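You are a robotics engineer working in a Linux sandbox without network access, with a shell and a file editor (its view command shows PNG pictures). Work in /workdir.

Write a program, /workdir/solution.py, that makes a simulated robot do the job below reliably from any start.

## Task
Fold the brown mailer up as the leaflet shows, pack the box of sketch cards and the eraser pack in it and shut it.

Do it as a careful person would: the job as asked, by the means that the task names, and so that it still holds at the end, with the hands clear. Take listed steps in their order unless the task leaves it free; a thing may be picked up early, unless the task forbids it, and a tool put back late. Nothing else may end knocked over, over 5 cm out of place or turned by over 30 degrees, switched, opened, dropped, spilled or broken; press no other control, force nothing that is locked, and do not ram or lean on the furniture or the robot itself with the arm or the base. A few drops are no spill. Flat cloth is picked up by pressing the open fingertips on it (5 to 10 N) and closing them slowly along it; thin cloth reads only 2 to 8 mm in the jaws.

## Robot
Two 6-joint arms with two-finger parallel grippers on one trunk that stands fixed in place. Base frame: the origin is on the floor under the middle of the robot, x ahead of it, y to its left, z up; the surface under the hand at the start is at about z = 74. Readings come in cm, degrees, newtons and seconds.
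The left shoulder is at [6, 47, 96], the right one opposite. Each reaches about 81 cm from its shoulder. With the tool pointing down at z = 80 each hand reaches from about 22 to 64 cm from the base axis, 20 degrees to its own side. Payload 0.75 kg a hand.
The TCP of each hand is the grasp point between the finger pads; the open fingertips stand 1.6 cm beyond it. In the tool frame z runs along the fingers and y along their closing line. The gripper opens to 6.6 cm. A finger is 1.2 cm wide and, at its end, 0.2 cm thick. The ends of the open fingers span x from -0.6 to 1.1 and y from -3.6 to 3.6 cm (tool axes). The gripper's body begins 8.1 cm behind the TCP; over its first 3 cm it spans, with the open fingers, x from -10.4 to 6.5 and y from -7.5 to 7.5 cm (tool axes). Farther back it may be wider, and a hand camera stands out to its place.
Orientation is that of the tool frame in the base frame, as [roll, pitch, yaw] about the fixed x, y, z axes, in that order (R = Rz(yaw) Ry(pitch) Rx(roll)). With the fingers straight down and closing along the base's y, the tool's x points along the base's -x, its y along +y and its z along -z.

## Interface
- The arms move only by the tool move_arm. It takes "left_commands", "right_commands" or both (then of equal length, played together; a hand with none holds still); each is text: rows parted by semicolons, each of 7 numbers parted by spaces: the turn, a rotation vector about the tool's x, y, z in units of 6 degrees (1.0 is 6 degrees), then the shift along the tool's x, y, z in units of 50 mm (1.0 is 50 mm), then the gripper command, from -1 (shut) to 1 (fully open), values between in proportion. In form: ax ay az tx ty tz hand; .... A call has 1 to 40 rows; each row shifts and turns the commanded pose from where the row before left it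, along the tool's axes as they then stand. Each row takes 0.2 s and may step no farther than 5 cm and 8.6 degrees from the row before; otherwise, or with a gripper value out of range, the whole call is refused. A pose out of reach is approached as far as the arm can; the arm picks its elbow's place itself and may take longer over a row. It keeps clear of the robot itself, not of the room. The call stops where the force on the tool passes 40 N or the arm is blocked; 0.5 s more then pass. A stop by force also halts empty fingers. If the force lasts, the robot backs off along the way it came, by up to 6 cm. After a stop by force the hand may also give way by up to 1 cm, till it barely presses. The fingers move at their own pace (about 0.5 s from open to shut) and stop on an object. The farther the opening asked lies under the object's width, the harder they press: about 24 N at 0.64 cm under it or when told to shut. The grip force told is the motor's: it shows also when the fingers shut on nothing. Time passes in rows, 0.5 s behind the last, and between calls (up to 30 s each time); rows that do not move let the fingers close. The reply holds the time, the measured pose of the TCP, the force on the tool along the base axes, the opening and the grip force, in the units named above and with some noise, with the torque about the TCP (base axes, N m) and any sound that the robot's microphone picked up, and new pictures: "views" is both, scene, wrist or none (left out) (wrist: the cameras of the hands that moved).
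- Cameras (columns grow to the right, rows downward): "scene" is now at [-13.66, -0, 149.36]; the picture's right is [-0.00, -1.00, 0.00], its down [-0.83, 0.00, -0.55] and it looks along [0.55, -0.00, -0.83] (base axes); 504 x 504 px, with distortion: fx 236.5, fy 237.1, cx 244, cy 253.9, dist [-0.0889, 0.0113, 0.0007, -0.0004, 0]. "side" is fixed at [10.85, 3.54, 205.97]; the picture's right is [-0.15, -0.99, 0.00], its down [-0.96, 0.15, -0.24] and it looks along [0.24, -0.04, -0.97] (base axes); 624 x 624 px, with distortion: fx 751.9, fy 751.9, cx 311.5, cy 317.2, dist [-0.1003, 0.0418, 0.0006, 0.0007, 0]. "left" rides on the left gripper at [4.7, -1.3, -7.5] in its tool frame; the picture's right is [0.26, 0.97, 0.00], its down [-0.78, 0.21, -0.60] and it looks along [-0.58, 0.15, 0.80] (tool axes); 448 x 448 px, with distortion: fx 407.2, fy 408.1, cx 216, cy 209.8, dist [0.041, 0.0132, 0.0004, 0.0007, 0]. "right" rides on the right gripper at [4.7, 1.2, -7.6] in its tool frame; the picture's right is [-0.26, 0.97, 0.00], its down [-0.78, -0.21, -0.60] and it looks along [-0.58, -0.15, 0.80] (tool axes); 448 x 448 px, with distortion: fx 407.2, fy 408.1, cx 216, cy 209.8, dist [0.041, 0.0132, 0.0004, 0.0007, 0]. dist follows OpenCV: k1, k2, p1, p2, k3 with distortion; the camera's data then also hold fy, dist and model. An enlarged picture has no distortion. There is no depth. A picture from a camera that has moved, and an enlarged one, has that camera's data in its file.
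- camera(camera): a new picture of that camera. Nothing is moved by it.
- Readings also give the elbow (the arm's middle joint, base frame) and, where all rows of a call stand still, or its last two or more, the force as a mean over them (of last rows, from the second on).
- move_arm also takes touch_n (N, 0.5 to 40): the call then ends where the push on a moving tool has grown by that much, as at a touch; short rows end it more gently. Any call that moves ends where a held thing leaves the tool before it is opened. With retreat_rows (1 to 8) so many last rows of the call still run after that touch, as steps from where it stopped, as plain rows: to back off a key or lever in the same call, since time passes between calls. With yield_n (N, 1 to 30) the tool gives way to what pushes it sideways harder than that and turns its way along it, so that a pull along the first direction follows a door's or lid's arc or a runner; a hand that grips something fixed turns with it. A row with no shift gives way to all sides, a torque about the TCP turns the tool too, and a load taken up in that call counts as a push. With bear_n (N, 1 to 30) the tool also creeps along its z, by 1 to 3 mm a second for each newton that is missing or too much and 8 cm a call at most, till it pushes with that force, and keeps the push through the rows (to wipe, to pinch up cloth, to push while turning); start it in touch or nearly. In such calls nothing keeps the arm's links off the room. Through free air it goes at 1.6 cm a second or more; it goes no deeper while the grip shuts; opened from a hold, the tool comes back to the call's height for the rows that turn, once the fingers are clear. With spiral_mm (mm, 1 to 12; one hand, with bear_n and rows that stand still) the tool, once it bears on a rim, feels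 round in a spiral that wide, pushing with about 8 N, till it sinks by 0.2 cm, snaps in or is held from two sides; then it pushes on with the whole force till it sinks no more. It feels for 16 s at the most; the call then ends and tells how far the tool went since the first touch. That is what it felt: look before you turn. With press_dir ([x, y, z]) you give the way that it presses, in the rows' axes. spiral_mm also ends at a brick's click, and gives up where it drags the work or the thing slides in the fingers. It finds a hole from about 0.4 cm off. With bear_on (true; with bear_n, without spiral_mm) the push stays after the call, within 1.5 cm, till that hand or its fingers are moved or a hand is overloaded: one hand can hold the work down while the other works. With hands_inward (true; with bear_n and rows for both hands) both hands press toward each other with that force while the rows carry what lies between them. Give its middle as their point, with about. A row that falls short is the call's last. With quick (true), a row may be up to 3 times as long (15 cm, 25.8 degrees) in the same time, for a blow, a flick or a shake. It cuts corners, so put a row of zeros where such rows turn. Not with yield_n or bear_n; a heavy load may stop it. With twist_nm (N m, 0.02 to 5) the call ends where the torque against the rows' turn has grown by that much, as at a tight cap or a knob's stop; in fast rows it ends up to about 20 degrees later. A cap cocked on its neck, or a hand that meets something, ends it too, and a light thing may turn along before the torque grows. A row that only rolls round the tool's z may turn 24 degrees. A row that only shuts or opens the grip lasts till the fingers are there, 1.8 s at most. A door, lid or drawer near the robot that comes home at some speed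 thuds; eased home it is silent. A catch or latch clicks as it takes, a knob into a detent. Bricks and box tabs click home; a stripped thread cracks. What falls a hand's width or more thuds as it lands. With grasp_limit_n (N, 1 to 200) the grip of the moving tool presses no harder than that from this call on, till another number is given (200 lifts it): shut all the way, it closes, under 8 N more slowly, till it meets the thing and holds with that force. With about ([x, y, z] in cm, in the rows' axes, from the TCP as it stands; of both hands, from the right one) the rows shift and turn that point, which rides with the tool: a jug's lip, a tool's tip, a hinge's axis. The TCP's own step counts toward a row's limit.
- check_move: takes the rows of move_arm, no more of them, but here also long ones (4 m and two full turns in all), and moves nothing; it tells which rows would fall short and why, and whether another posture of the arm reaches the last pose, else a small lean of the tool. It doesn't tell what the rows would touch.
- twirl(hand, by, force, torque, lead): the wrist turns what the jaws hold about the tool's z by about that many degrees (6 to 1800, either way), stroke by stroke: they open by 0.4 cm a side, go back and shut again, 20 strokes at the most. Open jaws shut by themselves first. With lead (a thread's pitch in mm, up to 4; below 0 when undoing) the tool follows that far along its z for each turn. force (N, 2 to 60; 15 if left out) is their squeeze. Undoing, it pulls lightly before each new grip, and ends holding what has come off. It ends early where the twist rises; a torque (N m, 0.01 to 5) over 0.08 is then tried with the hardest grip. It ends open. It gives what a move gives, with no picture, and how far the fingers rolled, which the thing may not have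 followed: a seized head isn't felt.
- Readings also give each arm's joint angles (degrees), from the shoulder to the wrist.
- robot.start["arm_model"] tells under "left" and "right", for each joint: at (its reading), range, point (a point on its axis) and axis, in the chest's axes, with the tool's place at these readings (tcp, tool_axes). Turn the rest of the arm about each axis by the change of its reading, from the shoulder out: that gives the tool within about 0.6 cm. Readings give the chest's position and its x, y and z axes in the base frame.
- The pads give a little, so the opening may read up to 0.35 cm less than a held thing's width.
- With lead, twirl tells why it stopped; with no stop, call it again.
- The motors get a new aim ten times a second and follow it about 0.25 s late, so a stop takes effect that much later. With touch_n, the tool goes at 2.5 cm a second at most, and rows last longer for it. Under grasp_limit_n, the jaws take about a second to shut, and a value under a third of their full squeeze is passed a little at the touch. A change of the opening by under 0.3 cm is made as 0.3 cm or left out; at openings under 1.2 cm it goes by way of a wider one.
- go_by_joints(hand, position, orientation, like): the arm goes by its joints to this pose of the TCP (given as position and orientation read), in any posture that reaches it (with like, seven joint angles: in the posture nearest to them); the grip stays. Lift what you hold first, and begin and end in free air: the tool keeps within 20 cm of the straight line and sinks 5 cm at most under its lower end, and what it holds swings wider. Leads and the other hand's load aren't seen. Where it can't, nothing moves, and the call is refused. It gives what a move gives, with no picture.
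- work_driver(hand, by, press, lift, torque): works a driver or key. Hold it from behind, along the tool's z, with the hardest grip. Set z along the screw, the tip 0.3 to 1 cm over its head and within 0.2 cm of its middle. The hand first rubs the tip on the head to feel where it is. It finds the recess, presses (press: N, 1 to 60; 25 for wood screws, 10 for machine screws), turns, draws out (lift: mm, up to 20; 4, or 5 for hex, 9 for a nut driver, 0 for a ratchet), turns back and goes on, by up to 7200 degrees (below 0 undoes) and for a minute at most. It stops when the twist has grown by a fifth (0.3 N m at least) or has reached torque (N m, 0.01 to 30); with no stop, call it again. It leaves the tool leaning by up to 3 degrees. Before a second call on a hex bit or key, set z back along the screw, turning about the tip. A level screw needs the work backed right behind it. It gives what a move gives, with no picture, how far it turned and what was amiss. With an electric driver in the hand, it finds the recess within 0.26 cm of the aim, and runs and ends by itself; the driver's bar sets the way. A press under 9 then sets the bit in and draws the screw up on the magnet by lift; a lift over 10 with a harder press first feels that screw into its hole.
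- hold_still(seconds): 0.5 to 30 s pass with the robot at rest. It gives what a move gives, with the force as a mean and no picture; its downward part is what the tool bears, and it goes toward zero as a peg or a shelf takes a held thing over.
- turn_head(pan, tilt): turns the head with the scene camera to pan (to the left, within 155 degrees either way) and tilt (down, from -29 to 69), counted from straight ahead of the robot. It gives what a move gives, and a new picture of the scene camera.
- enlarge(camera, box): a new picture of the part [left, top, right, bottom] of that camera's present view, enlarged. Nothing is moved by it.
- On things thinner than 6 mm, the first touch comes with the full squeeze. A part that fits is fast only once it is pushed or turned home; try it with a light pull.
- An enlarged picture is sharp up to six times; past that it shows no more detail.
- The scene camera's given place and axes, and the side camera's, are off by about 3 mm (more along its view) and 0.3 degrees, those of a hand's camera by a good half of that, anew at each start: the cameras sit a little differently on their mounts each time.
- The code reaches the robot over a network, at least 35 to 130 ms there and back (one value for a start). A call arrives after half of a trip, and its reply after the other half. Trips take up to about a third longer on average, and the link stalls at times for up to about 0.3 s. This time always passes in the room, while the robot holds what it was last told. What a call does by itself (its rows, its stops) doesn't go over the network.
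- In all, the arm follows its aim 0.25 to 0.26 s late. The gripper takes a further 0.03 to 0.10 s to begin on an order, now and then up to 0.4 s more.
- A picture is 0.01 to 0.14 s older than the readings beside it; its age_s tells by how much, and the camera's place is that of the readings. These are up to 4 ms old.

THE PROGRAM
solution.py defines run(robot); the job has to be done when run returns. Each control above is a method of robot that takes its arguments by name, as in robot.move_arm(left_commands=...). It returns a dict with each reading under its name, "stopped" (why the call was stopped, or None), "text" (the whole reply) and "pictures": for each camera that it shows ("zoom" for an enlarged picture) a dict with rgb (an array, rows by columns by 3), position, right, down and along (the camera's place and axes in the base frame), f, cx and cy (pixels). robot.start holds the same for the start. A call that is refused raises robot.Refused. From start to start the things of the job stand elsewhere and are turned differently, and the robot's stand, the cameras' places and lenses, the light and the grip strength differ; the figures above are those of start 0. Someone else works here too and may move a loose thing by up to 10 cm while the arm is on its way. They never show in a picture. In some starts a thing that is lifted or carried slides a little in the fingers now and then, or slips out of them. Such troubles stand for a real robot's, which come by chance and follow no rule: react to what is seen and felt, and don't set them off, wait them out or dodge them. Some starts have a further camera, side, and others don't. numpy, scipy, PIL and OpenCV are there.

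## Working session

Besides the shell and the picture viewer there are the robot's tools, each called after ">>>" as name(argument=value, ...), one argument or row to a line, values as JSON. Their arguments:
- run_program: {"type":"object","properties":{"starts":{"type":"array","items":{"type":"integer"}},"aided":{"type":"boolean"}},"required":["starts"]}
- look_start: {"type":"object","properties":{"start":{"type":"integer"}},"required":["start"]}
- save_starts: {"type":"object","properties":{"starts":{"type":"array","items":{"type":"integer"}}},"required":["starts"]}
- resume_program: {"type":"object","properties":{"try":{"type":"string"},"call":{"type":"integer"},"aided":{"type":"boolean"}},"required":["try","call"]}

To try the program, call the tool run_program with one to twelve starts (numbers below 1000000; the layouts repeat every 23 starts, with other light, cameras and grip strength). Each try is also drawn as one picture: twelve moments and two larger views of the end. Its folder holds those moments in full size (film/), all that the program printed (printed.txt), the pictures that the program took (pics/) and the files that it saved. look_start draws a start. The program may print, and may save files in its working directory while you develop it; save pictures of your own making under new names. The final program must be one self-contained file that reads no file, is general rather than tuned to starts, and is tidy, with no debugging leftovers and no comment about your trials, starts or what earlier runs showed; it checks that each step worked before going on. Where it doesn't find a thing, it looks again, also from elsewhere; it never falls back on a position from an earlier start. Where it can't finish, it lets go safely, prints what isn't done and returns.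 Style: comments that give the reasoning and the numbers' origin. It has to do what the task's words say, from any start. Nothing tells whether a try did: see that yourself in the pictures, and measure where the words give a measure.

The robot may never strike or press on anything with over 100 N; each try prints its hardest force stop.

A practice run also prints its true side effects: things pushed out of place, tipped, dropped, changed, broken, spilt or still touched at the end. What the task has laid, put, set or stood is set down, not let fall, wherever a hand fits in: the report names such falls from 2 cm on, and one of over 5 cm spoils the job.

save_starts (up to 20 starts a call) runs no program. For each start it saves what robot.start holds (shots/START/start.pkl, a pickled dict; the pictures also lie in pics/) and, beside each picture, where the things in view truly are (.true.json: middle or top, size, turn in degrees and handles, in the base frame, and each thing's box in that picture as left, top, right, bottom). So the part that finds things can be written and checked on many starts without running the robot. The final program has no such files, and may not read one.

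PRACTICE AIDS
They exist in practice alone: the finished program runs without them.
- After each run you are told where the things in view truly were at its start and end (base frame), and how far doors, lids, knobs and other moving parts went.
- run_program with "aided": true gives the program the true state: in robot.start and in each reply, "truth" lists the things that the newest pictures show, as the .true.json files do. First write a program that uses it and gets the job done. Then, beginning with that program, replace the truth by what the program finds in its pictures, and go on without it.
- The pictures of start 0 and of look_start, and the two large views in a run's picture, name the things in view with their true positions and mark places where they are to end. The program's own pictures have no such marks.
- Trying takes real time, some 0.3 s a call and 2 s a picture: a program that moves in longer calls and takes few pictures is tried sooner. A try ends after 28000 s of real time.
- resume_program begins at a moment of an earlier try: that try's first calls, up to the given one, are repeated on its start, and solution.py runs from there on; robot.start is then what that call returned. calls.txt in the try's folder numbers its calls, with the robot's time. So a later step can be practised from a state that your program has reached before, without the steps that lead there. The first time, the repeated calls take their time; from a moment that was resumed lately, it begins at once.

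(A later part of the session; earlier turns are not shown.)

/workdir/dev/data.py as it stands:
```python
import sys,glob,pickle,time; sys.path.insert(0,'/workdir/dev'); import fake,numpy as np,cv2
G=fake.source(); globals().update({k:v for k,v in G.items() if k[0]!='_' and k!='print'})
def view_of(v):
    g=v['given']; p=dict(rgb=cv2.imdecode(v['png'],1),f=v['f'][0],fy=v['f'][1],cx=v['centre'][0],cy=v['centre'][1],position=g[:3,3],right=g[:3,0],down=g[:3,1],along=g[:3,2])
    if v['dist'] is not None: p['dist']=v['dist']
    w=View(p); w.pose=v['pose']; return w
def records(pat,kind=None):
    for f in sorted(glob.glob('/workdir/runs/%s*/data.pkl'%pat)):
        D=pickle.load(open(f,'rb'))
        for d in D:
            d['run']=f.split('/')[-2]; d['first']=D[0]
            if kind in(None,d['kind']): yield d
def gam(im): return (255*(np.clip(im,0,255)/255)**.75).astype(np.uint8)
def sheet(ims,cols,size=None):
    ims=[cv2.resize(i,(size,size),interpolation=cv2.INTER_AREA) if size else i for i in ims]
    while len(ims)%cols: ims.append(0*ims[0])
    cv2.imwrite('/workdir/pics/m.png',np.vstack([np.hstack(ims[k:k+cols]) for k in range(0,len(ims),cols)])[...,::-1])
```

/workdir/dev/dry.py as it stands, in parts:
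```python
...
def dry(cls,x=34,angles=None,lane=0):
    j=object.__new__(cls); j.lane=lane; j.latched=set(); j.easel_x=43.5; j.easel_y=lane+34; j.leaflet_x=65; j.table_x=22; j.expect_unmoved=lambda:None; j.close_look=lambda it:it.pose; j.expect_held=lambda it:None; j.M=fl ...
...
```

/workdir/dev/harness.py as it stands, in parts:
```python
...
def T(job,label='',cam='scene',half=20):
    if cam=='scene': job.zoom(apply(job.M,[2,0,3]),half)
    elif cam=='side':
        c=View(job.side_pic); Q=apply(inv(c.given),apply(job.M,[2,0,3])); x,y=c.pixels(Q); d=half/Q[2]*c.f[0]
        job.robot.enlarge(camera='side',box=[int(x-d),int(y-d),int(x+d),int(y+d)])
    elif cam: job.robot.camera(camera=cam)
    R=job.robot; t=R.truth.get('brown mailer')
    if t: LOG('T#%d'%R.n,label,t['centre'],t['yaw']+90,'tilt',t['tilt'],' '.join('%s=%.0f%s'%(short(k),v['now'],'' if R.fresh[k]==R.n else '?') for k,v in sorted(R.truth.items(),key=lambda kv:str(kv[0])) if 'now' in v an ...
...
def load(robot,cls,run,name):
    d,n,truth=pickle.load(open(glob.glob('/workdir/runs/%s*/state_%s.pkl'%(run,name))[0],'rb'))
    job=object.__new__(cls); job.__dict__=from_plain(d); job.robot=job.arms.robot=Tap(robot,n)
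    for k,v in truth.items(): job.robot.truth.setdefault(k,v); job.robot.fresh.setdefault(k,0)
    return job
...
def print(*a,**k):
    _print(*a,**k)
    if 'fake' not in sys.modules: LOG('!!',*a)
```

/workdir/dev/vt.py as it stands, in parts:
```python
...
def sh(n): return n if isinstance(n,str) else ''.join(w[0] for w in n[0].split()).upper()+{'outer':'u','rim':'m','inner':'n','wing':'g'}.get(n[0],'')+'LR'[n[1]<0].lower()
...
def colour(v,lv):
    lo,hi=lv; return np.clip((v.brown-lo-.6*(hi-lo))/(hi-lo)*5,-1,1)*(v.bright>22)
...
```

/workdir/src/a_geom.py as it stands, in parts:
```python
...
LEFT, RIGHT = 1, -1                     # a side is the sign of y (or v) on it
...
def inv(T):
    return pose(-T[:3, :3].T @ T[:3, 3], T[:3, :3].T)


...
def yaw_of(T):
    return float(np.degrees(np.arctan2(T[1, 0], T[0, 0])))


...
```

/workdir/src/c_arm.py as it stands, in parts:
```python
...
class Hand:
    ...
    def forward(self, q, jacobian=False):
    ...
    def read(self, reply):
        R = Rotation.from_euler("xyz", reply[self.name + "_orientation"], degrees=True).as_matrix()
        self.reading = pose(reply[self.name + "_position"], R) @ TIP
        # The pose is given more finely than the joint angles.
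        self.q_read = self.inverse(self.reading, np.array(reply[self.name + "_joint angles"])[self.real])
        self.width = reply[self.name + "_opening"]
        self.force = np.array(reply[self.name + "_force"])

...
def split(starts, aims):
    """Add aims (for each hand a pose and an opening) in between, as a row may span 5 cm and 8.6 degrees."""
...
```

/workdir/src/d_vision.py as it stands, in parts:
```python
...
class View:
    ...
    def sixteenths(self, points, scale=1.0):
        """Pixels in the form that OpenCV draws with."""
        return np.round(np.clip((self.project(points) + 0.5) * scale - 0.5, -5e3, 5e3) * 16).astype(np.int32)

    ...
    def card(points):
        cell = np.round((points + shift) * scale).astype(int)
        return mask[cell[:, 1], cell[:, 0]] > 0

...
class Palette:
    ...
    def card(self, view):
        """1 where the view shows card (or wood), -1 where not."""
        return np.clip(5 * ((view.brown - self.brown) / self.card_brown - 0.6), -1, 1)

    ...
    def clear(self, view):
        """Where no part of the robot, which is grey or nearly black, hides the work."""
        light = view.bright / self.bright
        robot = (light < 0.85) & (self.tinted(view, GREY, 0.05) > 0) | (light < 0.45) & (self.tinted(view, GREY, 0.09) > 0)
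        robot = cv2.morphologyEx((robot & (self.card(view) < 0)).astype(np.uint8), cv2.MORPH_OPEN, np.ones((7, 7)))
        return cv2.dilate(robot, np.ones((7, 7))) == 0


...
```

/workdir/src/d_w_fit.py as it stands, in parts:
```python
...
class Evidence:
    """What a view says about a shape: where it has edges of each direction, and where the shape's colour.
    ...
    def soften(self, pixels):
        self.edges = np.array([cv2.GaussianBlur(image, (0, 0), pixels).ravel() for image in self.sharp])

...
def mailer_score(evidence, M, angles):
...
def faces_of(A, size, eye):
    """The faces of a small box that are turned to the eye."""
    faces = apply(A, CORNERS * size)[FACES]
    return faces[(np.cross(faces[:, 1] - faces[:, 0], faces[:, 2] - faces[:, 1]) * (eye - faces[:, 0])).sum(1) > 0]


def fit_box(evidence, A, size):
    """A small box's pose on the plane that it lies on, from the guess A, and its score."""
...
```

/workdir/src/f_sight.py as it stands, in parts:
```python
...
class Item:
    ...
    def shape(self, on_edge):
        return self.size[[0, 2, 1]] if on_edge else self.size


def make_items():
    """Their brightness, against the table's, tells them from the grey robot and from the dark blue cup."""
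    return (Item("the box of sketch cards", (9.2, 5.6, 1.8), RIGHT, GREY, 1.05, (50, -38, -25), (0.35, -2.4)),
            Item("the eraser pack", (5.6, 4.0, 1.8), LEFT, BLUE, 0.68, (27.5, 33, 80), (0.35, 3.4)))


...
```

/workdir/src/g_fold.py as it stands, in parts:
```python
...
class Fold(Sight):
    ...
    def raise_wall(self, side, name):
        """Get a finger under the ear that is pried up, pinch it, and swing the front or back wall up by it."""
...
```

```bash
cd /workdir && cat dev/dry.py dev/fake.py dev/layouts.py
```

```text
#!/usr/bin/env python3
"""dry.py <<EOF ... script using j ... EOF : runs the program's motions with ideal arms and reports tight places."""
import sys; sys.path.insert(0,'/workdir/dev'); import fake,numpy as np,cv2,traceback,pickle
G=fake.source(); globals().update({k:v for k,v in G.items() if k[0]!='_'})
NOTES=[]; SHOTS=[]; OBST={}; ONLY=[]
def noted(job,angles):
    def deco(f):
        def g(*a,**k):
            T=f(*a,**k); NOTES.append((T,angles(*a,**k))); return T
        return g
    return deco
G['noted']=noted
for n in ('S','T_','T','LOG','sync'): globals()[n]=G[n]=lambda *a,**k:None
def hand_cloud(T,o,k=3): return np.vstack([apply(P,fake.PARTS[a]['S'][::k]) for a,P in fake.part_poses(T,o).items()])
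def card_gaps(M,ang,T,o):
    F=panel_frames(ang); PP=fake.part_poses(T,o); out={}; c=apply(T,[0,0,-11])
    tips=[apply(T,[0,sg*o/2,0]) for sg in (1,-1)]
    for n in F:
        W=apply(M@F[n],fake.panel_samples(G,n)); W=W[np.linalg.norm(W-c,axis=1)<15]
        if not len(W): continue
        for a,P in PP.items():
            V=W[np.linalg.norm(W-tips[a=='f-'],axis=1)>1.7] if a[0]=='f' else W
            if len(V):
                d=fake.sd(a,P,V).min()-.125
                if d<(.1 if a[0]=='f' else 1.0): out[short(n)+'/'+(a[0] if a[0]=='f' else a)]=min(d,out.get(short(n)+'/'+a[0],9))
    return out
class DryArms(Arms):
    def __init__(s,job):
        s.job=job; s.hands=fake.hands(G); s.quiet=False; s.carrying=False
        for k,h in s.hands.items():
            A=job.parked(k); h.q_goal=h.q_read=h.inverse(A,h.at); h.opening=h.width=OPEN; h.sag=np.zeros(6)
    def play(s,rows,options):
        rows={k:[x[:2] for x in r] for k,r in rows.items()}; n=len(next(iter(rows.values()))); bad={}
        def low(key,v,i):
            if v<bad.get(key,(99,))[0]: bad[key]=(v,i)
        for i in range(n):
            for k,r in rows.items():
                h=s[k]; T,o=r[i]; q=h.inverse(T,h.q_goal); t=NAME[k][0]+':'
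                if np.abs(q-h.q_goal).max()>22: low(t+'jump',-np.abs(q-h.q_goal).max(),i)
                h.q_goal=h.q_read=q; h.opening=o; h.width=max(o,getattr(s,'held',.25))
                reach=norm(T[:3,3]-21.55*T[:3,2]-[6,k*47,96]); m=np.minimum(q-h.limits[:,0],h.limits[:,1]-q)
                if reach>57.5: low(t+'reach',58.5-reach,i)
                if m.min()<10: low(t+'limit%d'%(m.argmin()+1),m.min(),i)
                if q[4]<15: low(t+'pitch',q[4],i)
            if s.quiet or (i%2 and i<n-1): continue
            ang=dict(s.job.angles)
            for k,r in rows.items():
                if NOTES:
                    d=[norm(N[:3,3]-r[i][0][:3,3])+norm(N[:3,:3]-r[i][0][:3,:3]) for N,_ in NOTES]
                    if min(d)<1: ang.update(NOTES[int(np.argmin(d))][1])
            for k,h in s.hands.items():
                T,o=h.goal,h.opening; t=NAME[k][0]+':'
                if k in rows or ang!=s.job.angles:
                    for key,v in card_gaps(s.job.M,ang,T,o).items(): low(t+key,v,i)
                if k in rows:
                    d,a,w=fake.hand_room(T,o)
                    if d<(1.5 if w=='plate' else .8): low(t+w+'/'+a,d,i)
                    if OBST:
                        W=hand_cloud(T,o)
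                        for nm,(B,size) in OBST.items():
                            d=(np.abs(apply(inv(B),W)-[0,0,size[2]/2])-np.array(size)/2).max(1).min()
                            if d<3: low(t+nm,d,i)
            hh=fake.hand_hand(s[1].goal,s[1].opening,s[-1].goal,s[-1].opening)
            if hh[0]<2.5: low('HH/%s/%s'%hh[1:],hh[0],i)
            s.last=ang
        if ONLY: bad={k:v for k,v in bad.items() if any(o in k for o in ONLY)}
        if bad:
            fr=[f for f in traceback.extract_stack() if f.name not in('move','play','<module>','logged_move')]
            print('%s:%s<%s [%d]'%(fr[-1].name if fr else '',(fr[-1].lineno if fr else 0),fr[-2].name if len(fr)>1 else '',n),' '.join('%s=%.1f@%d'%(k,*v) for k,v in bad.items()))
        return {'stopped':None}
    def take(s,reply,moved): pass
class Dummy:
    def __getattr__(s,n): return lambda **k:{}
def dry(cls,x=34,angles=None,lane=0):
    j=object.__new__(cls); j.lane=lane; j.latched=set(); j.easel_x=43.5; j.easel_y=lane+34; j.leaflet_x=65; j.table_x=22; j.expect_unmoved=lambda:None; j.close_look=lambda it:it.pose; j.expect_held=lambda it:None; j.M=flat_pose(x,lane,74,0); j.angles={**{n:0. for n in PANELS if n!='floor'},**(angles or {})}; j.arms=DryArms(j); j.robot=Dummy(); j.dry=True; return j
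def snap(j,ang=None): SHOTS.append((j.M,{**j.angles,**(ang or {})},[(h.goal,h.opening) for h in j.arms.hands.values()]))
exec(sys.stdin.read())
if SHOTS: cv2.imwrite('/workdir/pics/m.png',np.vstack([fake.draw(G,M,a,h,size=300) for M,a,h in SHOTS])[...,::-1])
"""Offline stand-in: ideal kinematics, joint limits, clearances, drawings."""
import sys,glob,pickle,numpy as np,cv2
from scipy.spatial import ConvexHull, cKDTree
def _box(x,y,z): return np.array([[a,b,c] for a in x for b in y for c in z],float)
def _finger(sg):
    P=[]
    for z,x0,x1,y0,y1 in ((0,-.6,.6,0,.2),(-5.3,-2.25,1.95,.42,2.4),(-6.6,-2.85,2.6,.55,2.6),(-9,-2.1,1.9,.55,2.6)):
        P+=list(_box((x0,x1),(sg*y0,sg*y1),(z,)))
    return np.array(P)
def _hull(P):
    h=ConvexHull(P); S=[]
    for s in h.simplices:
        a,b,c=P[s]; n=int(max(np.linalg.norm(a-b),np.linalg.norm(a-c),np.linalg.norm(b-c))/.7)+1
        S+=[a+(b-a)*i/n+(c-a)*k/n for i in range(n+1) for k in range(n+1-i)]
    S=np.array(S); S=S[np.unique(np.round(S/.35).astype(int),axis=0,return_index=True)[1]]
    return dict(P=P,eq=h.equations,S=np.vstack([S,P]),tri=h.simplices)
PARTS={'f+':_hull(_finger(1)),'f-':_hull(_finger(-1)),'rail':_hull(np.vstack([_box((-1.9,1.9),(-7.5,7.5),(-8.9,-11.7)),_box((-3.9,2.9),(-2.2,2.2),(-10.2,-12))])),
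 'd405':_hull(np.array([[x,y,z] for z,x in ((-11.2,-10.5),(-13.7,-11.7),(-15.6,-7.3),(-15,-3.8),(-13,-3.8),(-12.6,-6.5)) for y in (-2.2,2.2)])),
 'cam':_hull(np.array([[x,y,z] for z,x in ((-8.6,5.4),(-9.8,6.4),(-11,4.7),(-9.8,3.8)) for y in (-2.4,2.4)])),
 'wrist':_hull(np.array([[3.8*np.cos(a),3.8*np.sin(a),z] for a in np.arange(8)*np.pi/4 for z in (-12,-24)]))}
def part_poses(T,o):
    out={}
    for n in PARTS:
        D=np.eye(4); D[1,3]={'f+':o/2,'f-':-o/2}.get(n,0); out[n]=T@D
    return out
def _ap(T,P): return P@T[:3,:3].T+T[:3,3]
def sd(n,T,W):
    Q=(W-T[:3,3])@T[:3,:3]; e=PARTS[n]['eq']; return (Q@e[:,:3].T+e[:,3]).max(1)
def hand_hand(Ta,oa,Tb,ob):
    A,B=part_poses(Ta,oa),part_poses(Tb,ob); best=(99,)
    for a in A:
        W=_ap(A[a],PARTS[a]['S'][::2])
        for b in B:
            if np.linalg.norm(W.mean(0)-_ap(B[b],PARTS[b]['P']).mean(0))>20: continue
            d=sd(b,B[b],W).min()
            if d<best[0]: best=(round(float(d),1),a,b)
    return best
def hand_room(T,o):
    best=(99,); fb=99
    for a,P in part_poses(T,o).items():
        W=_ap(P,PARTS[a]['S'])
        pl=np.maximum(W[:,0]-18.3,W[:,2]-82.2).min()
        if pl<best[0]: best=(round(float(pl),1),a,'plate')
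        t=W[:,2].min()-74
        if a[0]!='f' and t<best[0]: best=(round(float(t),1),a,'table')
    return best
_PS={}
def panel_samples(G,name):
    if name not in _PS:
        o=G['PANELS'][name].outline; lo,hi=o.min(0),o.max(0)
        P=[(u,v) for u in np.arange(lo[0],hi[0],.4) for v in np.arange(lo[1],hi[1],.4) if cv2.pointPolygonTest(o.astype(np.float32),(float(u),float(v)),False)>=0]
        for a,b in zip(o,np.roll(o,-1,0)):
            n=int(np.linalg.norm(a-b)/.2)+1; P+=[a+(b-a)*i/n for i in range(n)]
        _PS[name]=np.c_[np.array(P),np.full(len(P),.125)]
    return _PS[name]
def hand_card(G,M,ang,T,o,lim=.6):
    F=G['panel_frames'](ang); out=[]
    PP=part_poses(T,o)
    for n in F:
        W=_ap(M@F[n],panel_samples(G,n))
        for a,P in PP.items():
            d=sd(a,P,W).min()-.125
            if d<lim: out.append((n,a,round(float(d),2)))
    return out
def draw(G,M,ang,hands,views=((0,0),(90,0),(0,89),(35,35)),size=380,half=20,centre=(2,0,7),label=''):
    """views: (azimuth, elevation); azimuth 0 looks from the robot, 90 from the left"""
    F=G['panel_frames'](ang); polys=[]; Mi=np.linalg.inv(M)
    for n,p in G['PANELS'].items():
        polys.append((_ap(F[n],np.c_[p.outline,np.full(len(p.outline),.125)]),(215,170,110),1))
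    for k,(T,o) in enumerate(hands):
        for a,P in part_poses(Mi@T,o).items():
            W=_ap(P,PARTS[a]['P'])
            for t in PARTS[a]['tri']: polys.append((W[t],(110,130,220) if k==0 else (220,110,120),0))
    ims=[]
    for az,el in views:
        az,el=np.radians([az,el]); fw=np.array([np.cos(az)*np.cos(el),-np.sin(az)*np.cos(el),-np.sin(el)]); r=np.array([-np.sin(az),-np.cos(az),0]); dn=np.cross(fw,r)
        im=np.full((size,size,3),245,np.uint8); zb=np.full((size,size),1e9); s=size/2/half; yy,xx=np.mgrid[:size,:size]; edges=[]
        for P,c,e in polys:
            Q=np.c_[(P-centre)@r*s+size/2,(P-centre)@dn*s+size/2,(P-centre)@fw]
            nrm=np.sum(np.cross(Q,np.roll(Q,-1,0)),0); n3=np.sum(np.cross(P,np.roll(P,-1,0)),0); n3/=np.linalg.norm(n3)+1e-9
            if e: edges.append(Q)
            if abs(nrm[2])<1e-3: continue
            m=np.zeros((size,size),np.uint8); cv2.fillPoly(m,[np.round(Q[:,:2]).astype(np.int32)],1); iy,ix=np.nonzero(m)
            z=np.clip(Q[0,2]-(nrm[0]*(ix-Q[0,0])+nrm[1]*(iy-Q[0,1]))/nrm[2],Q[:,2].min(),Q[:,2].max()); ok=z<zb[iy,ix]
            zb[iy[ok],ix[ok]]=z[ok]; im[iy[ok],ix[ok]]=np.array(c)*(.6+.4*abs(n3@[.3,.5,.81]))
        for Q in edges:
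            for a,b in zip(Q,np.roll(Q,-1,0)):
                L=a+(b-a)*np.linspace(0,1,int(np.linalg.norm((a-b)[:2]))+2)[:,None]; ix,iy=np.round(L[:,:2]).astype(int).T
                ok=(ix>=0)&(iy>=0)&(ix<size)&(iy<size); ix,iy,z=ix[ok],iy[ok],L[ok,2]; vis=z<zb[iy,ix]+.4
                im[iy[vis],ix[vis]]=(60,30,0); h=~vis&(np.arange(len(ix))%4==0); im[iy[h],ix[h]]=(120,80,40)
        ims.append(im)
    im=np.hstack(ims); cv2.putText(im,label,(3,14),0,.45,(0,0,0),1); return im
def source():
    G={}
    exec(''.join(open(f).read() for f in sorted(glob.glob('/workdir/src/[a-y]_*.py')))+open('/workdir/dev/harness.py').read(),G); return G
def hands(G):
    st=pickle.load(open('/workdir/shots/2/start.pkl','rb')); return {s:G['Hand'](s,st) for s in (1,-1)}
def reach(G,h,T,via=None):
    """joint angles reached by a straight move from the parked pose"""
    A=via if via is not None else G['pose']([32,h.side*27,100],G['aim'](h.side,10,0,-60)); q=h.inverse(A,h.at)
    for f in np.linspace(0,1,12): q=h.inverse(G['between'](A,T,f),q)
    w=T[:3,3]-21.55*T[:3,2]-[6,h.side*47,96]
    bad=(q<h.limits[:,0]+4).any() or (q>h.limits[:,1]-4).any() or np.linalg.norm(w)>59
    return ('BAD ' if bad else '')+'r=%.1f q=%s'%(np.linalg.norm(w),q.astype(int))
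LAY=[((31.8,-3.1,-107),(51.7,-25.3,31),(53.6,14.7,-160)),((39.2,-14.4,-89),(54.5,-30.6,164),(55.5,4.5,-156)),((36.1,1.2,-97),(46.7,-21,114),(49.8,29,160)),((33.2,-1.1,-122),(35.2,-29.3,-79),(54.3,23.3,-133)),((35.9,-5.5,-121),(50.4,-34.3,160),(63.7,12.1,114)),((37.5,9.1,-109),(52.5,-27.2,132),(61.3,29.7,168)),((33.8,-2,-107),(48.8,-25,-50),(29.8,25.6,105)),((32.3,4,-87),(35.5,-26.8,113),(50,33.9,5)),((34,1.2,-102),(45.2,-25.2,77),(51.1,20.3,-157)),((31.5,-7.1,-78),(50.6,-29.5,93),(54,19.8,-167)),((31.1,2.7,-88),(44,-31.3,-50),(53.5,23.2,83)),((36.6,-5.9,-82),(54.8,-19.6,155),(55.1,31.8,-24))]
```

```bash
cd /workdir && grep -A18 "==== stage 5" runs/057_start1/log.txt | cut -c1-150; for s in 0 1 2 5 7; do echo == $s; grep -E "sweep:1331|fold_ear:1339" runs/057_start$s/log.txt | awk '{print $1,$4,$5,$6,$7,$8,$9,$10,$11,$12,$13,$14,$15,$16}' | paste - - - - | cut -c1-200 | awk -F'\t' '{print $1" | "$2" | "$3}'; done
```

```text
==== stage 5
  #203 come:870<hold | r -1.7 -3.6 1.0 lag -0.0 0.4 0.4 F 0 0 2 o0.00
  #205 hold:892<hold_floor | r -1.6 -3.4 0.5 lag -0.1 0.2 -0.2 F -4 -5 27 o0.00
  #207 come:870<fold_ear | l -10.8 15.0 5.3 lag -0.0 0.2 0.0 F -2 2 3 o4.24
  #208 sweep:1331<fold_ear | l -4.2 9.5 1.8 lag -0.3 -0.2 0.3 F -2 5 2 o4.52
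  #209 sweep:1331<fold_ear | l -5.0 7.0 2.6 lag -0.4 -0.3 0.4 F 0 1 -2 o2.28
  #210 fold_ear:1339<fold_ears | l -4.7 6.9 2.7 lag -0.6 -0.2 0.3 F 3 -2 0 o0.56
  #211 sweep:1331<fold_ear | l -4.7 10.3 1.6 lag 0.2 -0.1 0.2 F 3 -4 -3 o4.38
  #212 leave:864<fold_ear | l -7.1 32.8 30.2 lag 0.1 -0.2 -0.2 F 0 0 -3 o4.38
  #213 come:870<fold_ear | l 11.0 15.1 4.8 lag 0.3 0.2 0.1 F -3 2 2 o4.38
  #214 sweep:1331<fold_ear | l 5.1 9.8 1.9 lag -0.4 -0.5 0.4 F -3 4 2 o4.42
  #215 sweep:1331<fold_ear | l 5.9 7.1 2.7 lag -0.3 -0.4 0.4 F -2 4 2 o2.32
  #216 fold_ear:1339<fold_ears | l 6.6 7.3 2.7 lag -1.0 -0.6 0.3 F 2 2 2 o0.22
  #217 sweep:1331<fold_ear | l 4.6 10.3 1.4 lag 0.0 -0.1 0.6 F 5 -3 -4 o4.44
  #218 leave:864<fold_ear | l -6.9 32.8 30.0 lag -0.1 -0.3 -0.0 F 0 -0 -2 o4.42
  #219 leave:864<unhold | r -7.4 -20.9 29.9 lag 0.2 -0.5 0.1 F -0 -0 -2 o0.00
LOOK #220 t613 (39.32 -5.43 -1.3) err (-0.14 -0.04 -0.1) tilt 0 misfit [0.6] front=84 tuck=1 FEl=92 BEl=-2 Wgl=1
  #221 come:870<hold | r -1.8 -3.7 1.0 lag 0.1 0.5 0.5 F -1 -1 2 o0.00
  #223 hold:892<hold_floor | r -1.7 -3.4 0.4 lag 0.0 0.2 -0.2 F -4 -8 25 o0.00
== 0
#150 l -4.2 9.5 2.0 lag -0.2 -0.2 0.0 F -2 4 2 o4.25 | #151 l -5.1 7.1 2.8 lag -0.2 -0.4 0.2 F -0 2 -3 o2.29 | #152 l -5.3 7.0 2.8 lag -0.0 -0.3 0.2 F 1 0 1 o0.52
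#156 l 4.9 9.5 2.1 lag -0.2 -0.3 0.1 F -3 3 3 o4.45 | #157 l 5.8 7.1 3.0 lag -0.2 -0.4 0.1 F -4 4 3 o2.28 | #158 l 6.1 7.1 3.0 lag -0.4 -0.4 0.1 F -2 4 -0 o0.50
#169 r -4.5 -9.5 2.0 lag 0.1 0.3 0.0 F -1 -3 -1 o4.40 | #170 r -5.1 -7.0 3.2 lag -0.2 0.3 -0.2 F 1 -1 -1 o2.34 | #171 r -5.3 -6.9 3.3 lag 0.0 0.2 -0.3 F -1 -1 0 o0.53
#175 r 4.7 -9.5 2.2 lag 0.0 0.3 0.1 F -2 -3 2 o4.44 | #176 r 5.5 -7.0 2.9 lag 0.1 0.3 0.2 F -4 -2 2 o2.28 | #177 r 5.9 -7.2 3.0 lag -0.3 0.5 0.1 F -2 -5 2 o0.49
== 1
#208 l -4.2 9.5 1.8 lag -0.3 -0.2 0.3 F -2 5 2 o4.52 | #209 l -5.0 7.0 2.6 lag -0.4 -0.3 0.4 F 0 1 -2 o2.28 | #210 l -4.7 6.9 2.7 lag -0.6 -0.2 0.3 F 3 -2 0 o0.56
#214 l 5.1 9.8 1.9 lag -0.4 -0.5 0.4 F -3 4 2 o4.42 | #215 l 5.9 7.1 2.7 lag -0.3 -0.4 0.4 F -2 4 2 o2.32 | #216 l 6.6 7.3 2.7 lag -1.0 -0.6 0.3 F 2 2 2 o0.22
#225 l 4.9 9.7 1.6 lag -0.2 -0.4 0.6 F -3 3 3 o4.42 | #226 l 5.8 7.1 2.3 lag -0.2 -0.4 0.7 F -3 4 2 o2.26 | #227 l 6.1 7.2 2.4 lag -0.4 -0.5 0.7 F -2 3 1 o0.52
#238 r -4.4 -9.6 2.1 lag -0.4 0.4 0.2 F -1 -2 -2 o4.38 | #239 r -5.3 -7.0 3.0 lag -0.5 0.3 0.0 F 0 -3 -4 o2.32 | #240 r -5.4 -6.8 3.0 lag -0.5 0.1 0.0 F -2 -4 -1 o0.60
#244 r 5.0 -9.4 2.2 lag -0.3 0.1 -0.0 F -3 -3 2 o4.44 | #245 r 5.9 -6.8 2.8 lag -0.3 0.1 0.2 F -4 -2 3 o2.28 | #246 r 6.2 -6.9 2.9 lag -0.6 0.2 0.2 F -0 -5 3 o0.60
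== 2
#167 l -4.3 9.6 2.0 lag -0.2 -0.3 0.1 F -3 3 2 o4.37 | #168 l -5.1 7.0 2.8 lag -0.3 -0.3 0.2 F -1 2 -3 o2.30 | #169 l -5.1 6.9 2.9 lag -0.3 -0.2 0.1 F -1 2 1 o0.55
#173 l 4.8 9.6 2.0 lag -0.1 -0.3 0.2 F -4 3 2 o4.37 | #174 l 5.9 7.3 2.8 lag -0.3 -0.6 0.2 F -4 3 2 o2.35 | #175 l 6.3 7.4 2.8 lag -0.7 -0.7 0.2 F -2 4 1 o0.51
#186 r -4.5 -9.6 2.0 lag -0.1 0.3 0.2 F -2 -4 2 o4.44 | #187 r -5.2 -7.1 2.7 lag -0.4 0.4 0.4 F 1 -1 -3 o2.25 | #188 r -5.3 -7.0 2.7 lag -0.3 0.3 0.3 F -1 -4 1 o0.53
#192 r 4.9 -9.6 1.9 lag -0.3 0.4 0.3 F -3 -3 2 o4.44 | #193 r 5.9 -7.2 2.6 lag -0.4 0.5 0.4 F -4 -4 3 o2.25 | #194 r 6.1 -7.2 2.7 lag -0.6 0.5 0.3 F -0 -3 1 o0.48
== 5
#153 l -4.3 9.6 1.9 lag -0.2 -0.3 0.2 F -2 4 2 o4.38 | #154 l -5.1 7.0 2.8 lag -0.3 -0.3 0.2 F 1 1 -3 o2.30 | #155 l -5.1 6.9 2.9 lag -0.2 -0.2 0.1 F 1 -0 -1 o0.54
#159 l 8.5 13.0 3.3 lag -3.8 -3.7 -1.1 F -3 24 18 o4.32 | #182 l 4.7 9.6 1.9 lag -0.2 -0.3 0.2 F -4 3 2 o4.35 | #183 l 5.6 7.1 2.8 lag -0.2 -0.4 0.2 F -4 3 2 o2.30
#185 l 4.5 10.3 1.7 lag 0.0 -0.1 0.2 F 3 -3 -4 o4.38 | #195 r -4.4 -9.6 2.1 lag -0.3 0.3 0.2 F -3 -3 2 o4.35 | #196 r -5.3 -7.1 2.8 lag -0.4 0.4 0.2 F 1 -2 -3 o2.34
#198 r -4.6 -10.5 1.7 lag -0.1 0.3 0.3 F 2 2 -2 o4.42 | #201 r 4.6 -9.5 2.0 lag -0.1 0.3 0.1 F -4 -3 3 o4.42 | #202 r 5.6 -7.2 2.7 lag -0.3 0.5 0.3 F -3 -3 2 o2.27
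#204 r 4.5 -10.4 1.6 lag -0.0 0.1 0.3 F 3 3 -3 o4.38 |  | 
== 7
#144 l -4.3 9.6 1.9 lag -0.2 -0.4 0.2 F -3 4 2 o4.41 | #145 l -5.0 7.1 2.7 lag -0.3 -0.4 0.3 F 1 2 -3 o2.34 | #146 l -5.2 6.9 2.9 lag -0.1 -0.2 0.1 F -1 2 -1 o0.53
#150 l 4.8 9.7 2.1 lag -0.1 -0.5 0.2 F -3 4 2 o4.44 | #151 l 5.8 7.2 2.8 lag -0.2 -0.5 0.3 F -4 2 2 o2.27 | #152 l 6.1 7.2 2.9 lag -0.5 -0.5 0.2 F -1 5 2 o0.49
#163 r -4.6 -9.5 2.0 lag -0.1 0.3 0.2 F -2 -5 2 o4.44 | #164 r -5.4 -7.0 2.8 lag -0.2 0.3 0.2 F 0 -2 -2 o2.27 | #165 r -5.4 -6.9 2.9 lag -0.2 0.2 0.2 F -1 -4 -1 o0.53
#169 r 4.9 -9.5 2.2 lag -0.2 0.2 0.1 F -2 -3 2 o4.44 | #170 r 5.8 -7.0 2.8 lag -0.0 0.3 0.3 F -5 -3 2 o2.27 | #171 r 6.1 -7.1 2.8 lag -0.4 0.4 0.2 F -1 -4 2 o0.49
```

```bash
cd /workdir && dev/dry.py <<'EOF'
for lane in (0,-5.5):
    print('lane',lane)
    j=dry(Job,39.25,{'back':90},lane)
    _p=j.arms.play
    def play(rows,o):
        r=_p(rows,o)
        if -1 in rows:
            h=j.arms[-1]; T,J=h.forward(h.q_goal,True); J=J*np.array([.01]*3+[1]*3)[:,None]
            print('   q',h.q_goal.astype(int),'wrist',(T[:3,3]-21.55*T[:3,2]).round(1),'smin %.3f'%np.linalg.svd(J)[1][-1])
        return r
    j.arms.play=play
    j.raise_wall(RIGHT,'front')
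EOF
cat runs/057_start1/calls.txt | sed -n 1,3p; python3 - <<'EOF'
import pickle
st=pickle.load(open('/workdir/shots/1/start.pkl','rb')); print(st['arm_model']['right']); print(st['chest position'])
EOF
```

```text
lane 0
   q [ 42  28 139 150  40 -70] wrist [ 24.9 -29.7  90.1] smin 0.127
raise_wall:1257< [31] r:FEr/f=-0.3@22
   q [ 49  29 135 158  36 -71] wrist [ 23.8 -25.6  90.3] smin 0.132
raise_wall:1265< [7] r:FEr/f=-0.0@2
   q [ 40  29 129 123  37 -22] wrist [ 29.  -27.   91.1] smin 0.112
raise_wall:1265< [12] r:FEr/f=-0.2@10
   q [ 33  33 122 102  44  29] wrist [ 34.  -28.   90.5] smin 0.130
raise_wall:1270< [1] r:FEr/f=-0.0@0
   q [ 33  33 122 102  44  29] wrist [ 34.  -28.   90.5] smin 0.130
raise_wall:1272< [16] r:FEr/f=-0.2@4
   q [ 30  38 108  78  51  98] wrist [ 40.2 -26.8  90.4] smin 0.149
raise_wall:1274< [19] r:FEr/f=-0.2@4
   q [ 36  32 125 109  42   8] wrist [ 32.1 -27.8  90.7] smin 0.122
raise_wall:1275< [4] r:FEr/f=-0.0@0
   q [ 36  32 125 109  42   8] wrist [ 32.1 -27.8  90.7] smin 0.122
   q [  6 -16 125  55  72  60] wrist [ 31.5 -44.2 117. ] smin 0.180
lane -5.5
come:870<hold [35] l:reach=0.3@30 l:limit2=9.3@33
hold:892<raise_wall [6] l:reach=0.8@2 l:limit2=8.0@2
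   q [ 31  27 146 142  45 -73] wrist [ 24.9 -35.2  90.1] smin 0.118
raise_wall:1257< [31] r:FEr/f=-0.3@22
   q [ 41  27 143 151  42 -72] wrist [ 23.8 -31.1  90.3] smin 0.125
raise_wall:1265< [7] r:FEr/f=-0.0@2
   q [ 31  27 136 118  41 -26] wrist [ 29.  -32.5  91.1] smin 0.113
raise_wall:1265< [12] r:FEr/f=-0.2@10
   q [ 25  31 128  97  48  24] wrist [ 34.  -33.5  90.5] smin 0.134
raise_wall:1270< [1] r:FEr/f=-0.0@0
   q [ 25  31 128  97  48  24] wrist [ 34.  -33.5  90.5] smin 0.134
leave:864<unhold [16] l:reach=0.4@4 l:limit2=8.0@0
raise_wall:1272< [16] r:FEr/f=-0.2@4
   q [ 23  36 114  75  53  93] wrist [ 40.2 -32.3  90.4] smin 0.158
raise_wall:1274< [19] r:FEr/f=-0.2@4
   q [ 27  29 131 104  46   3] wrist [ 32.1 -33.3  90.7] smin 0.125
raise_wall:1275< [4] r:FEr/f=-0.0@0
   q [ 27  29 131 104  46   3] wrist [ 32.1 -33.3  90.7] smin 0.125
   q [  6 -16 125  55  72  60] wrist [ 31.5 -44.2 117. ] smin 0.180
1 1.2 s move_arm
2 5.0 s move_arm
3 6.1 s turn_head
{'at': [20.9, 11.23, 0.0, 84.83, 0.09, 85.11, 20.71], 'range': [[-175.0, 175.0], [-104.0, 70.0], [0.0, 0.0], [2.0, 178.0], [-175.0, 175.0], [-105.0, 126.0], [-175.0, 175.0]], 'point': [[6.0, -47.0, -4.81], [6.0, -47.0, 0.0], [6.0, -47.0, 0.0], [16.91, -42.83, 28.27], [35.5, -35.74, 26.16], [44.79, -32.19, 25.1], [44.58, -32.25, 14.63]], 'axis': [[0.0, 0.0, 1.0], [-0.3567, 0.9342, 0.0], [0.0, 0.0, 0.0], [-0.3567, 0.9342, 0.0], [0.929, 0.3547, -0.1055], [-0.3565, 0.9343, 0.0015], [-0.0196, -0.0059, -0.9998]], 'slides': [False, False, False, False, False, False, False], 'tcp': [44.4, -32.31, 5.13], 'tool_axes': [[-0.9998, -0.0023, 0.0188], [-0.0024, 1.0, -0.0058], [-0.0188, -0.0058, -0.9998]]}
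[0.0, -0.0, 96.0]
```

```bash
cd /workdir && cat >> dev/data.py <<'EOF'
def records2(pat,kind=None):
    for f in sorted(glob.glob('/workdir/runs/%s*/data2.pkl'%pat)):
        with open(f,'rb') as h:
            first=None
            while True:
                try: d=pickle.load(h)
                except EOFError: break
                first=first or d; d['run']=f.split('/')[-2]; d['first']=first
                if kind in(None,d['kind']): yield d
def palette_of(d,k):
    p=object.__new__(Palette); p.__dict__=d['palettes'][k]; return p
EOF
cat > /tmp/c1.py <<'EOF'
exec(open('/workdir/dev/vt.py').read())
ims=[]
for d in list(records2('057_start4','close'))[:2]+list(records2('057_start1','close'))[1:3]:
    it=[i for i in make_items() if i.side==d['side']][0]; v=view_of(d['views'][0]); p=palette_of(d,d['side'])
    ev=Evidence(v,it.colour(v,p),p.clear(v),d['A0'][:3,3]); A,sc=fit_box(ev,d['A0'],it.shape(d['on_edge']))
    print(d['run'],d['n'],'score',sc,'need',0.4*it.size[:2].prod(),(inv(d['A0'])@A)[:3,3],yaw_of(inv(d['A0'])@A))
    im=gam(v.rgb).copy()
    for B,c in((d['A0'],(255,0,0)),(A,(255,255,0))):
        for f in faces_of(B,it.size,ev.eye): cv2.polylines(im,[v.sixteenths(f)],True,c,1,shift=4)
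    m=np.dstack([(it.colour(v,p)*.5+.5)*255,p.clear(v)*100,p.clear(v)*100]).astype(np.uint8)
    ims+=[im,m]
sheet(ims,4,340)
EOF
python3 /tmp/c1.py
```

```text
057_start4 26 score 45.705834937166664 need 20.608 [ 0.4  -0.05  0.  ] -0.5999999999999973
057_start4 41 score 6.238024522831423 need 8.959999999999999 [0.27 0.1  0.  ] 0.5999999999999985
057_start1 41 score 9.82322809292938 need 8.959999999999999 [0.15 0.1  0.  ] 1.1999999999999924
057_start1 50 score 21.829152393389002 need 8.959999999999999 [ 0.15 -0.05  0.  ] 0.3000000000000007
```

View /workdir/pics/m.png

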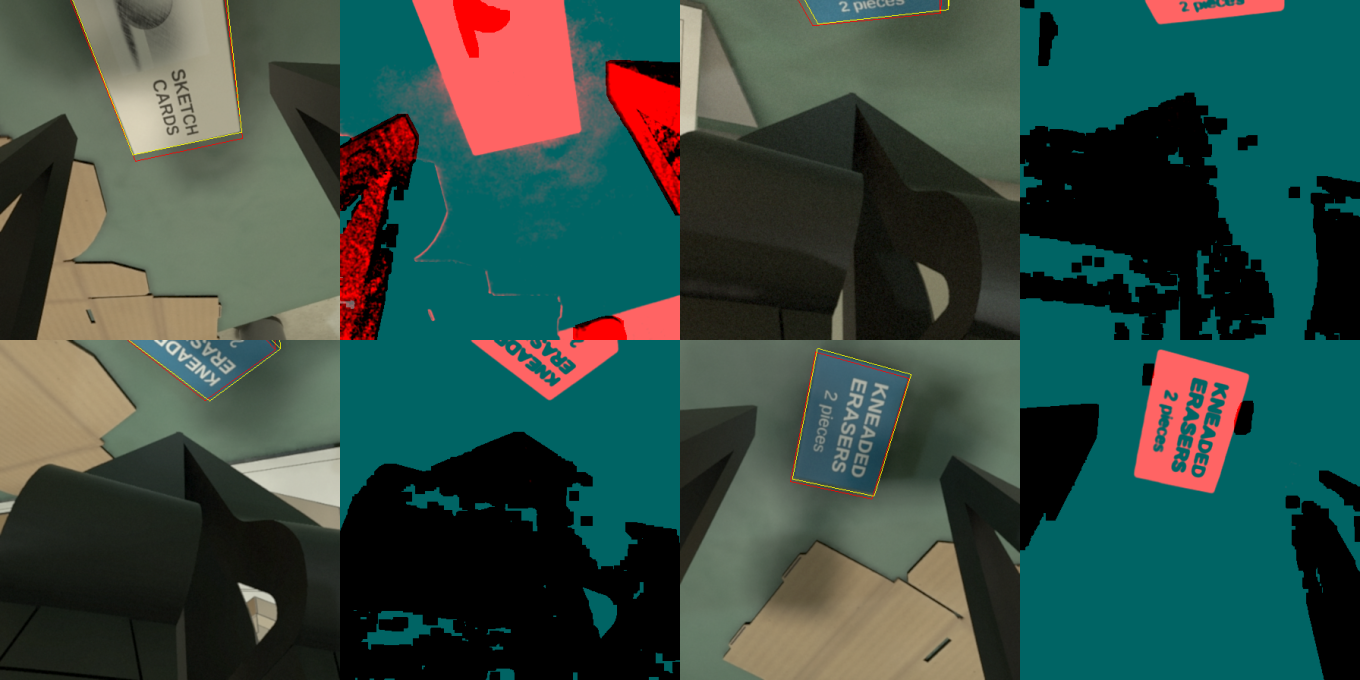

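```bash
cd /workdir && cat > /tmp/c2.py <<'EOF'
exec(open('/workdir/dev/vt.py').read())
ims=[]
for s in (0,1,2,5,7):
    d=list(records2('057_start%d'%s,'look'))[-1]
    v=view_of(d['views'][-1]); p=palette_of(d,0)
    print(s,{sh(k):(t['now'],d['fresh'][k]==d['n']) for k,t in d['truth'].items() if 'now' in t and (k in('lid','tuck','front','back') or k[0]=='wing')})
    ev=Evidence(v,p.card(v),p.clear(v),d['M'][:3,3]); ev.soften(1)
    print('   ',' '.join('%d:%.1f'%(t,mailer_score(ev,d['M'],{**d['angles'],'tuck':t})-mailer_score(ev,d['M'],{**d['angles'],'tuck':92})) for t in range(40,101,5)))
    ims.append(gam(v.rgb))
sheet(ims,3,440)
EOF
python3 /tmp/c2.py
```

```text
0 {'front': (89.4, False), 'back': (90.8, False), 'Wgl': (88.6, False), 'lid': (91.5, False), 'Wgr': (88.8, True), 'tuck': (88.0, False)}
    40:-32.2 45:-31.3 50:-29.0 55:-27.4 60:-24.9 65:-22.7 70:-19.9 75:-16.2 80:-0.7 85:0.0 90:0.0 95:0.0 100:0.0
1 {'front': (89.0, False), 'Wgr': (88.7, True), 'back': (91.4, False), 'Wgl': (87.4, False), 'lid': (90.6, False), 'tuck': (88.9, False)}
    40:-32.1 45:-30.4 50:-29.2 55:-26.4 60:-24.5 65:-22.7 70:-20.0 75:-16.5 80:-1.8 85:-0.5 90:0.0 95:0.0 100:0.0
2 {'front': (89.3, False), 'back': (90.8, False), 'Wgr': (88.8, True), 'Wgl': (88.6, True), 'lid': (91.5, False), 'tuck': (88.0, False)}
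    40:-28.8 45:-27.9 50:-26.4 55:-24.5 60:-22.3 65:-19.1 70:-17.1 75:-13.2 80:-2.7 85:0.0 90:0.0 95:0.0 100:0.0
5 {'front': (89.4, False), 'Wgr': (88.8, True), 'back': (90.8, False), 'Wgl': (88.7, True), 'lid': (91.5, False), 'tuck': (88.0, False)}
    40:-31.4 45:-30.1 50:-28.4 55:-26.5 60:-24.4 65:-22.0 70:-19.6 75:-15.9 80:0.5 85:0.0 90:0.0 95:0.0 100:0.0
7 {'front': (89.3, False), 'back': (90.8, False), 'Wgl': (88.6, False), 'lid': (91.5, False), 'tuck': (88.0, False), 'Wgr': (88.8, True)}
    40:-28.4 45:-26.9 50:-25.2 55:-23.6 60:-21.0 65:-19.4 70:-16.5 75:-13.3 80:-0.4 85:0.0 90:0.0 95:0.0 100:0.0
```

View /workdir/pics/m.png

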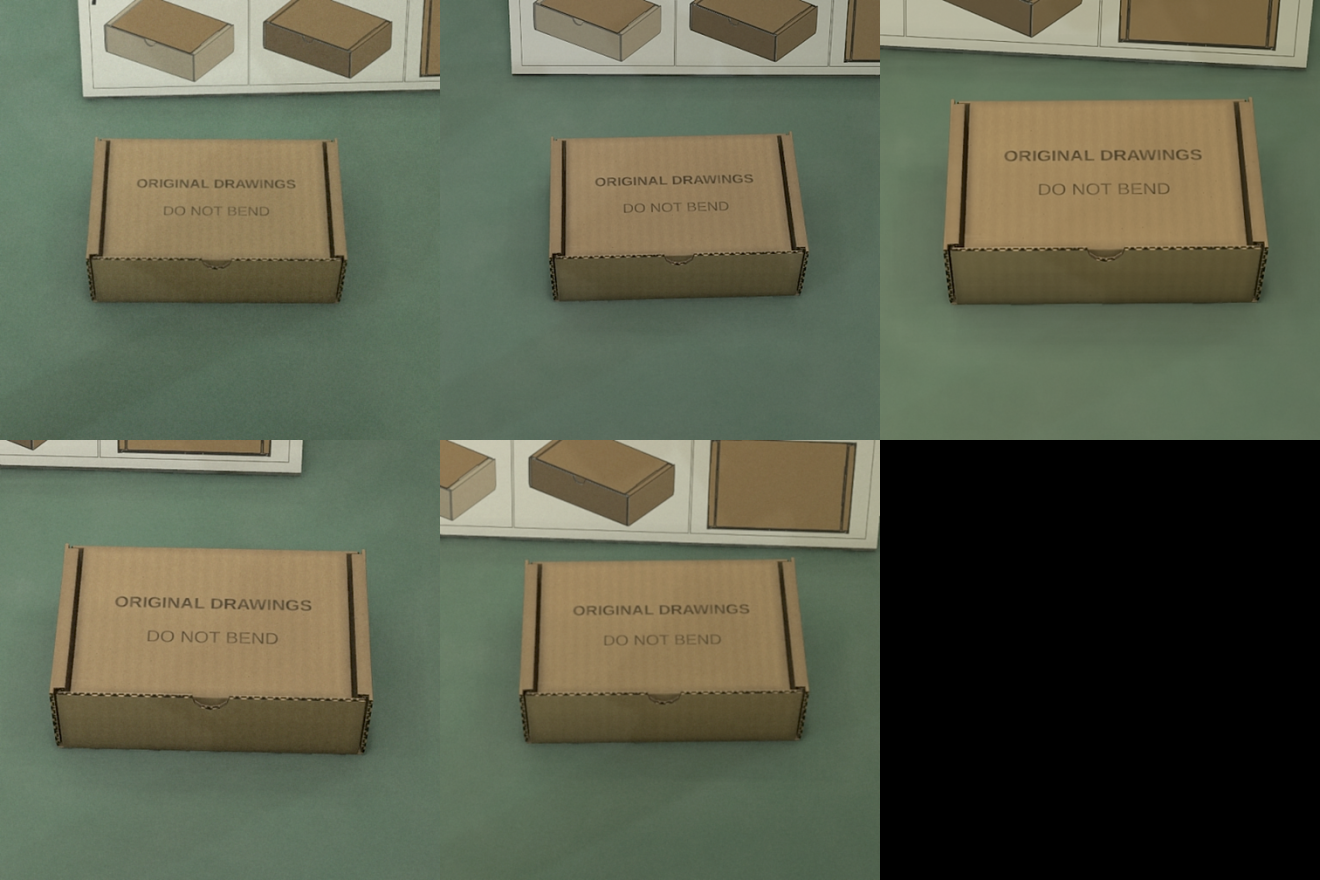

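```bash
cd /workdir && python3 - <<'EOF'
import json,glob
for s in range(12):
    T={}
    for f in glob.glob('shots/%d/pics/*.true.json'%s):
        d=json.load(open(f)); d=d if isinstance(d,list) else d.get('things',d.get('truth',d))
        for t in d: T[t['name']]=t
    print(s,' | '.join('%s %s %s'%(k[:14],[round(x) for x in t.get('centre',t.get('top',[0,0]))[:2]],round(t.get('yaw',0))) for k,t in T.items() if not k.startswith('brown mailer ')))
    if s==7: print({k:(t.get('size'),t.get('foot_top_z')) for k,t in T.items() if not k.startswith('brown mailer ')})
EOF
cat dev/dry_all.py
```

```text
0 brown mailer [32, -3] -107 | box of sketch  [52, -25] 31 | eraser pack [54, 15] -160
1 brown mailer [39, -14] -89 | box of sketch  [54, -31] 164 | eraser pack [56, 4] -156
2 brown mailer [36, 1] -97 | box of sketch  [47, -21] 114 | eraser pack [50, 29] 160
3 brown mailer [33, -1] -122 | box of sketch  [35, -29] -79 | eraser pack [54, 23] -133
4 brown mailer [36, -6] -121 | box of sketch  [50, -34] 160 | eraser pack [64, 12] 114
5 brown mailer [38, 9] -109 | box of sketch  [52, -27] 132 | eraser pack [61, 30] 168
6 brown mailer [34, -2] -107 | box of sketch  [49, -25] -50 | eraser pack [30, 26] 105
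7 brown mailer [32, 4] -87 | box of sketch  [36, -27] 113 | eraser pack [50, 34] 5
{'brown mailer': ([18.6, 11.8, 0.3], [74.0, 74.3]), 'box of sketch cards': ([9.2, 5.6, 1.8], [74.0, 75.8]), 'eraser pack': ([5.6, 4.0, 1.8], [74.0, 75.8])}
8 brown mailer [34, 1] -102 | box of sketch  [45, -25] 77 | eraser pack [51, 20] -157
9 brown mailer [32, -7] -78 | box of sketch  [51, -30] 93 | eraser pack [54, 20] -167 | easel base [40, 65] -90 | pencil ledge [26, 63] -90 | easel side [48, 86] -90 | cross rail [32, 90] -90 | slotted rack [42, 90] -90 | board clip [46, 42] -90
10 brown mailer [31, 3] -88 | box of sketch  [44, -31] -50 | eraser pack [54, 23] 83
11 brown mailer [37, -6] -82 | box of sketch  [55, -20] 155 | eraser pack [55, 32] -24
def all_steps(lane,x0=34,xs=(35.5,39,39,41,47)):
    j=dry(Job,x0,lane=lane)
    j.M=flat_pose(33.2,-1.1,74,-32); j.drag(j.station(x0))
    j.pry_ear(RIGHT,'back'); j.raise_wall(RIGHT,'back'); j.set_wall('back',j.station(xs[0])); j.drag(j.station(xs[1]))
    j.pry_ear(RIGHT,'front'); j.raise_wall(RIGHT,'front'); j.set_wall('front',j.station(xs[2]))
    for s in SIDES: j.hold_floor(-s); j.fold_ear(s,'front'); j.fold_ear(s,'back'); j.unhold(-s)
    for s in SIDES: j.lift_side(s); j.roll_side(s)
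    for it in ITEMS:
        T=j.M@pose([*it.goes,CARD])@item_grip(0,PACKING_LEAN); j.come({it.side:[shifted(T,6.5*Z),T]},4)
        j.leave({it.side:[T@pose(-11*Z)]})
    OBST.pop('eraser',0); OBST.pop('cards',0)
    j.M=j.station(xs[3]); j.bend_flap(RIGHT); j.wings_in(flat_pose(xs[4],0,74,0)); j.tuck_in(RIGHT)
```

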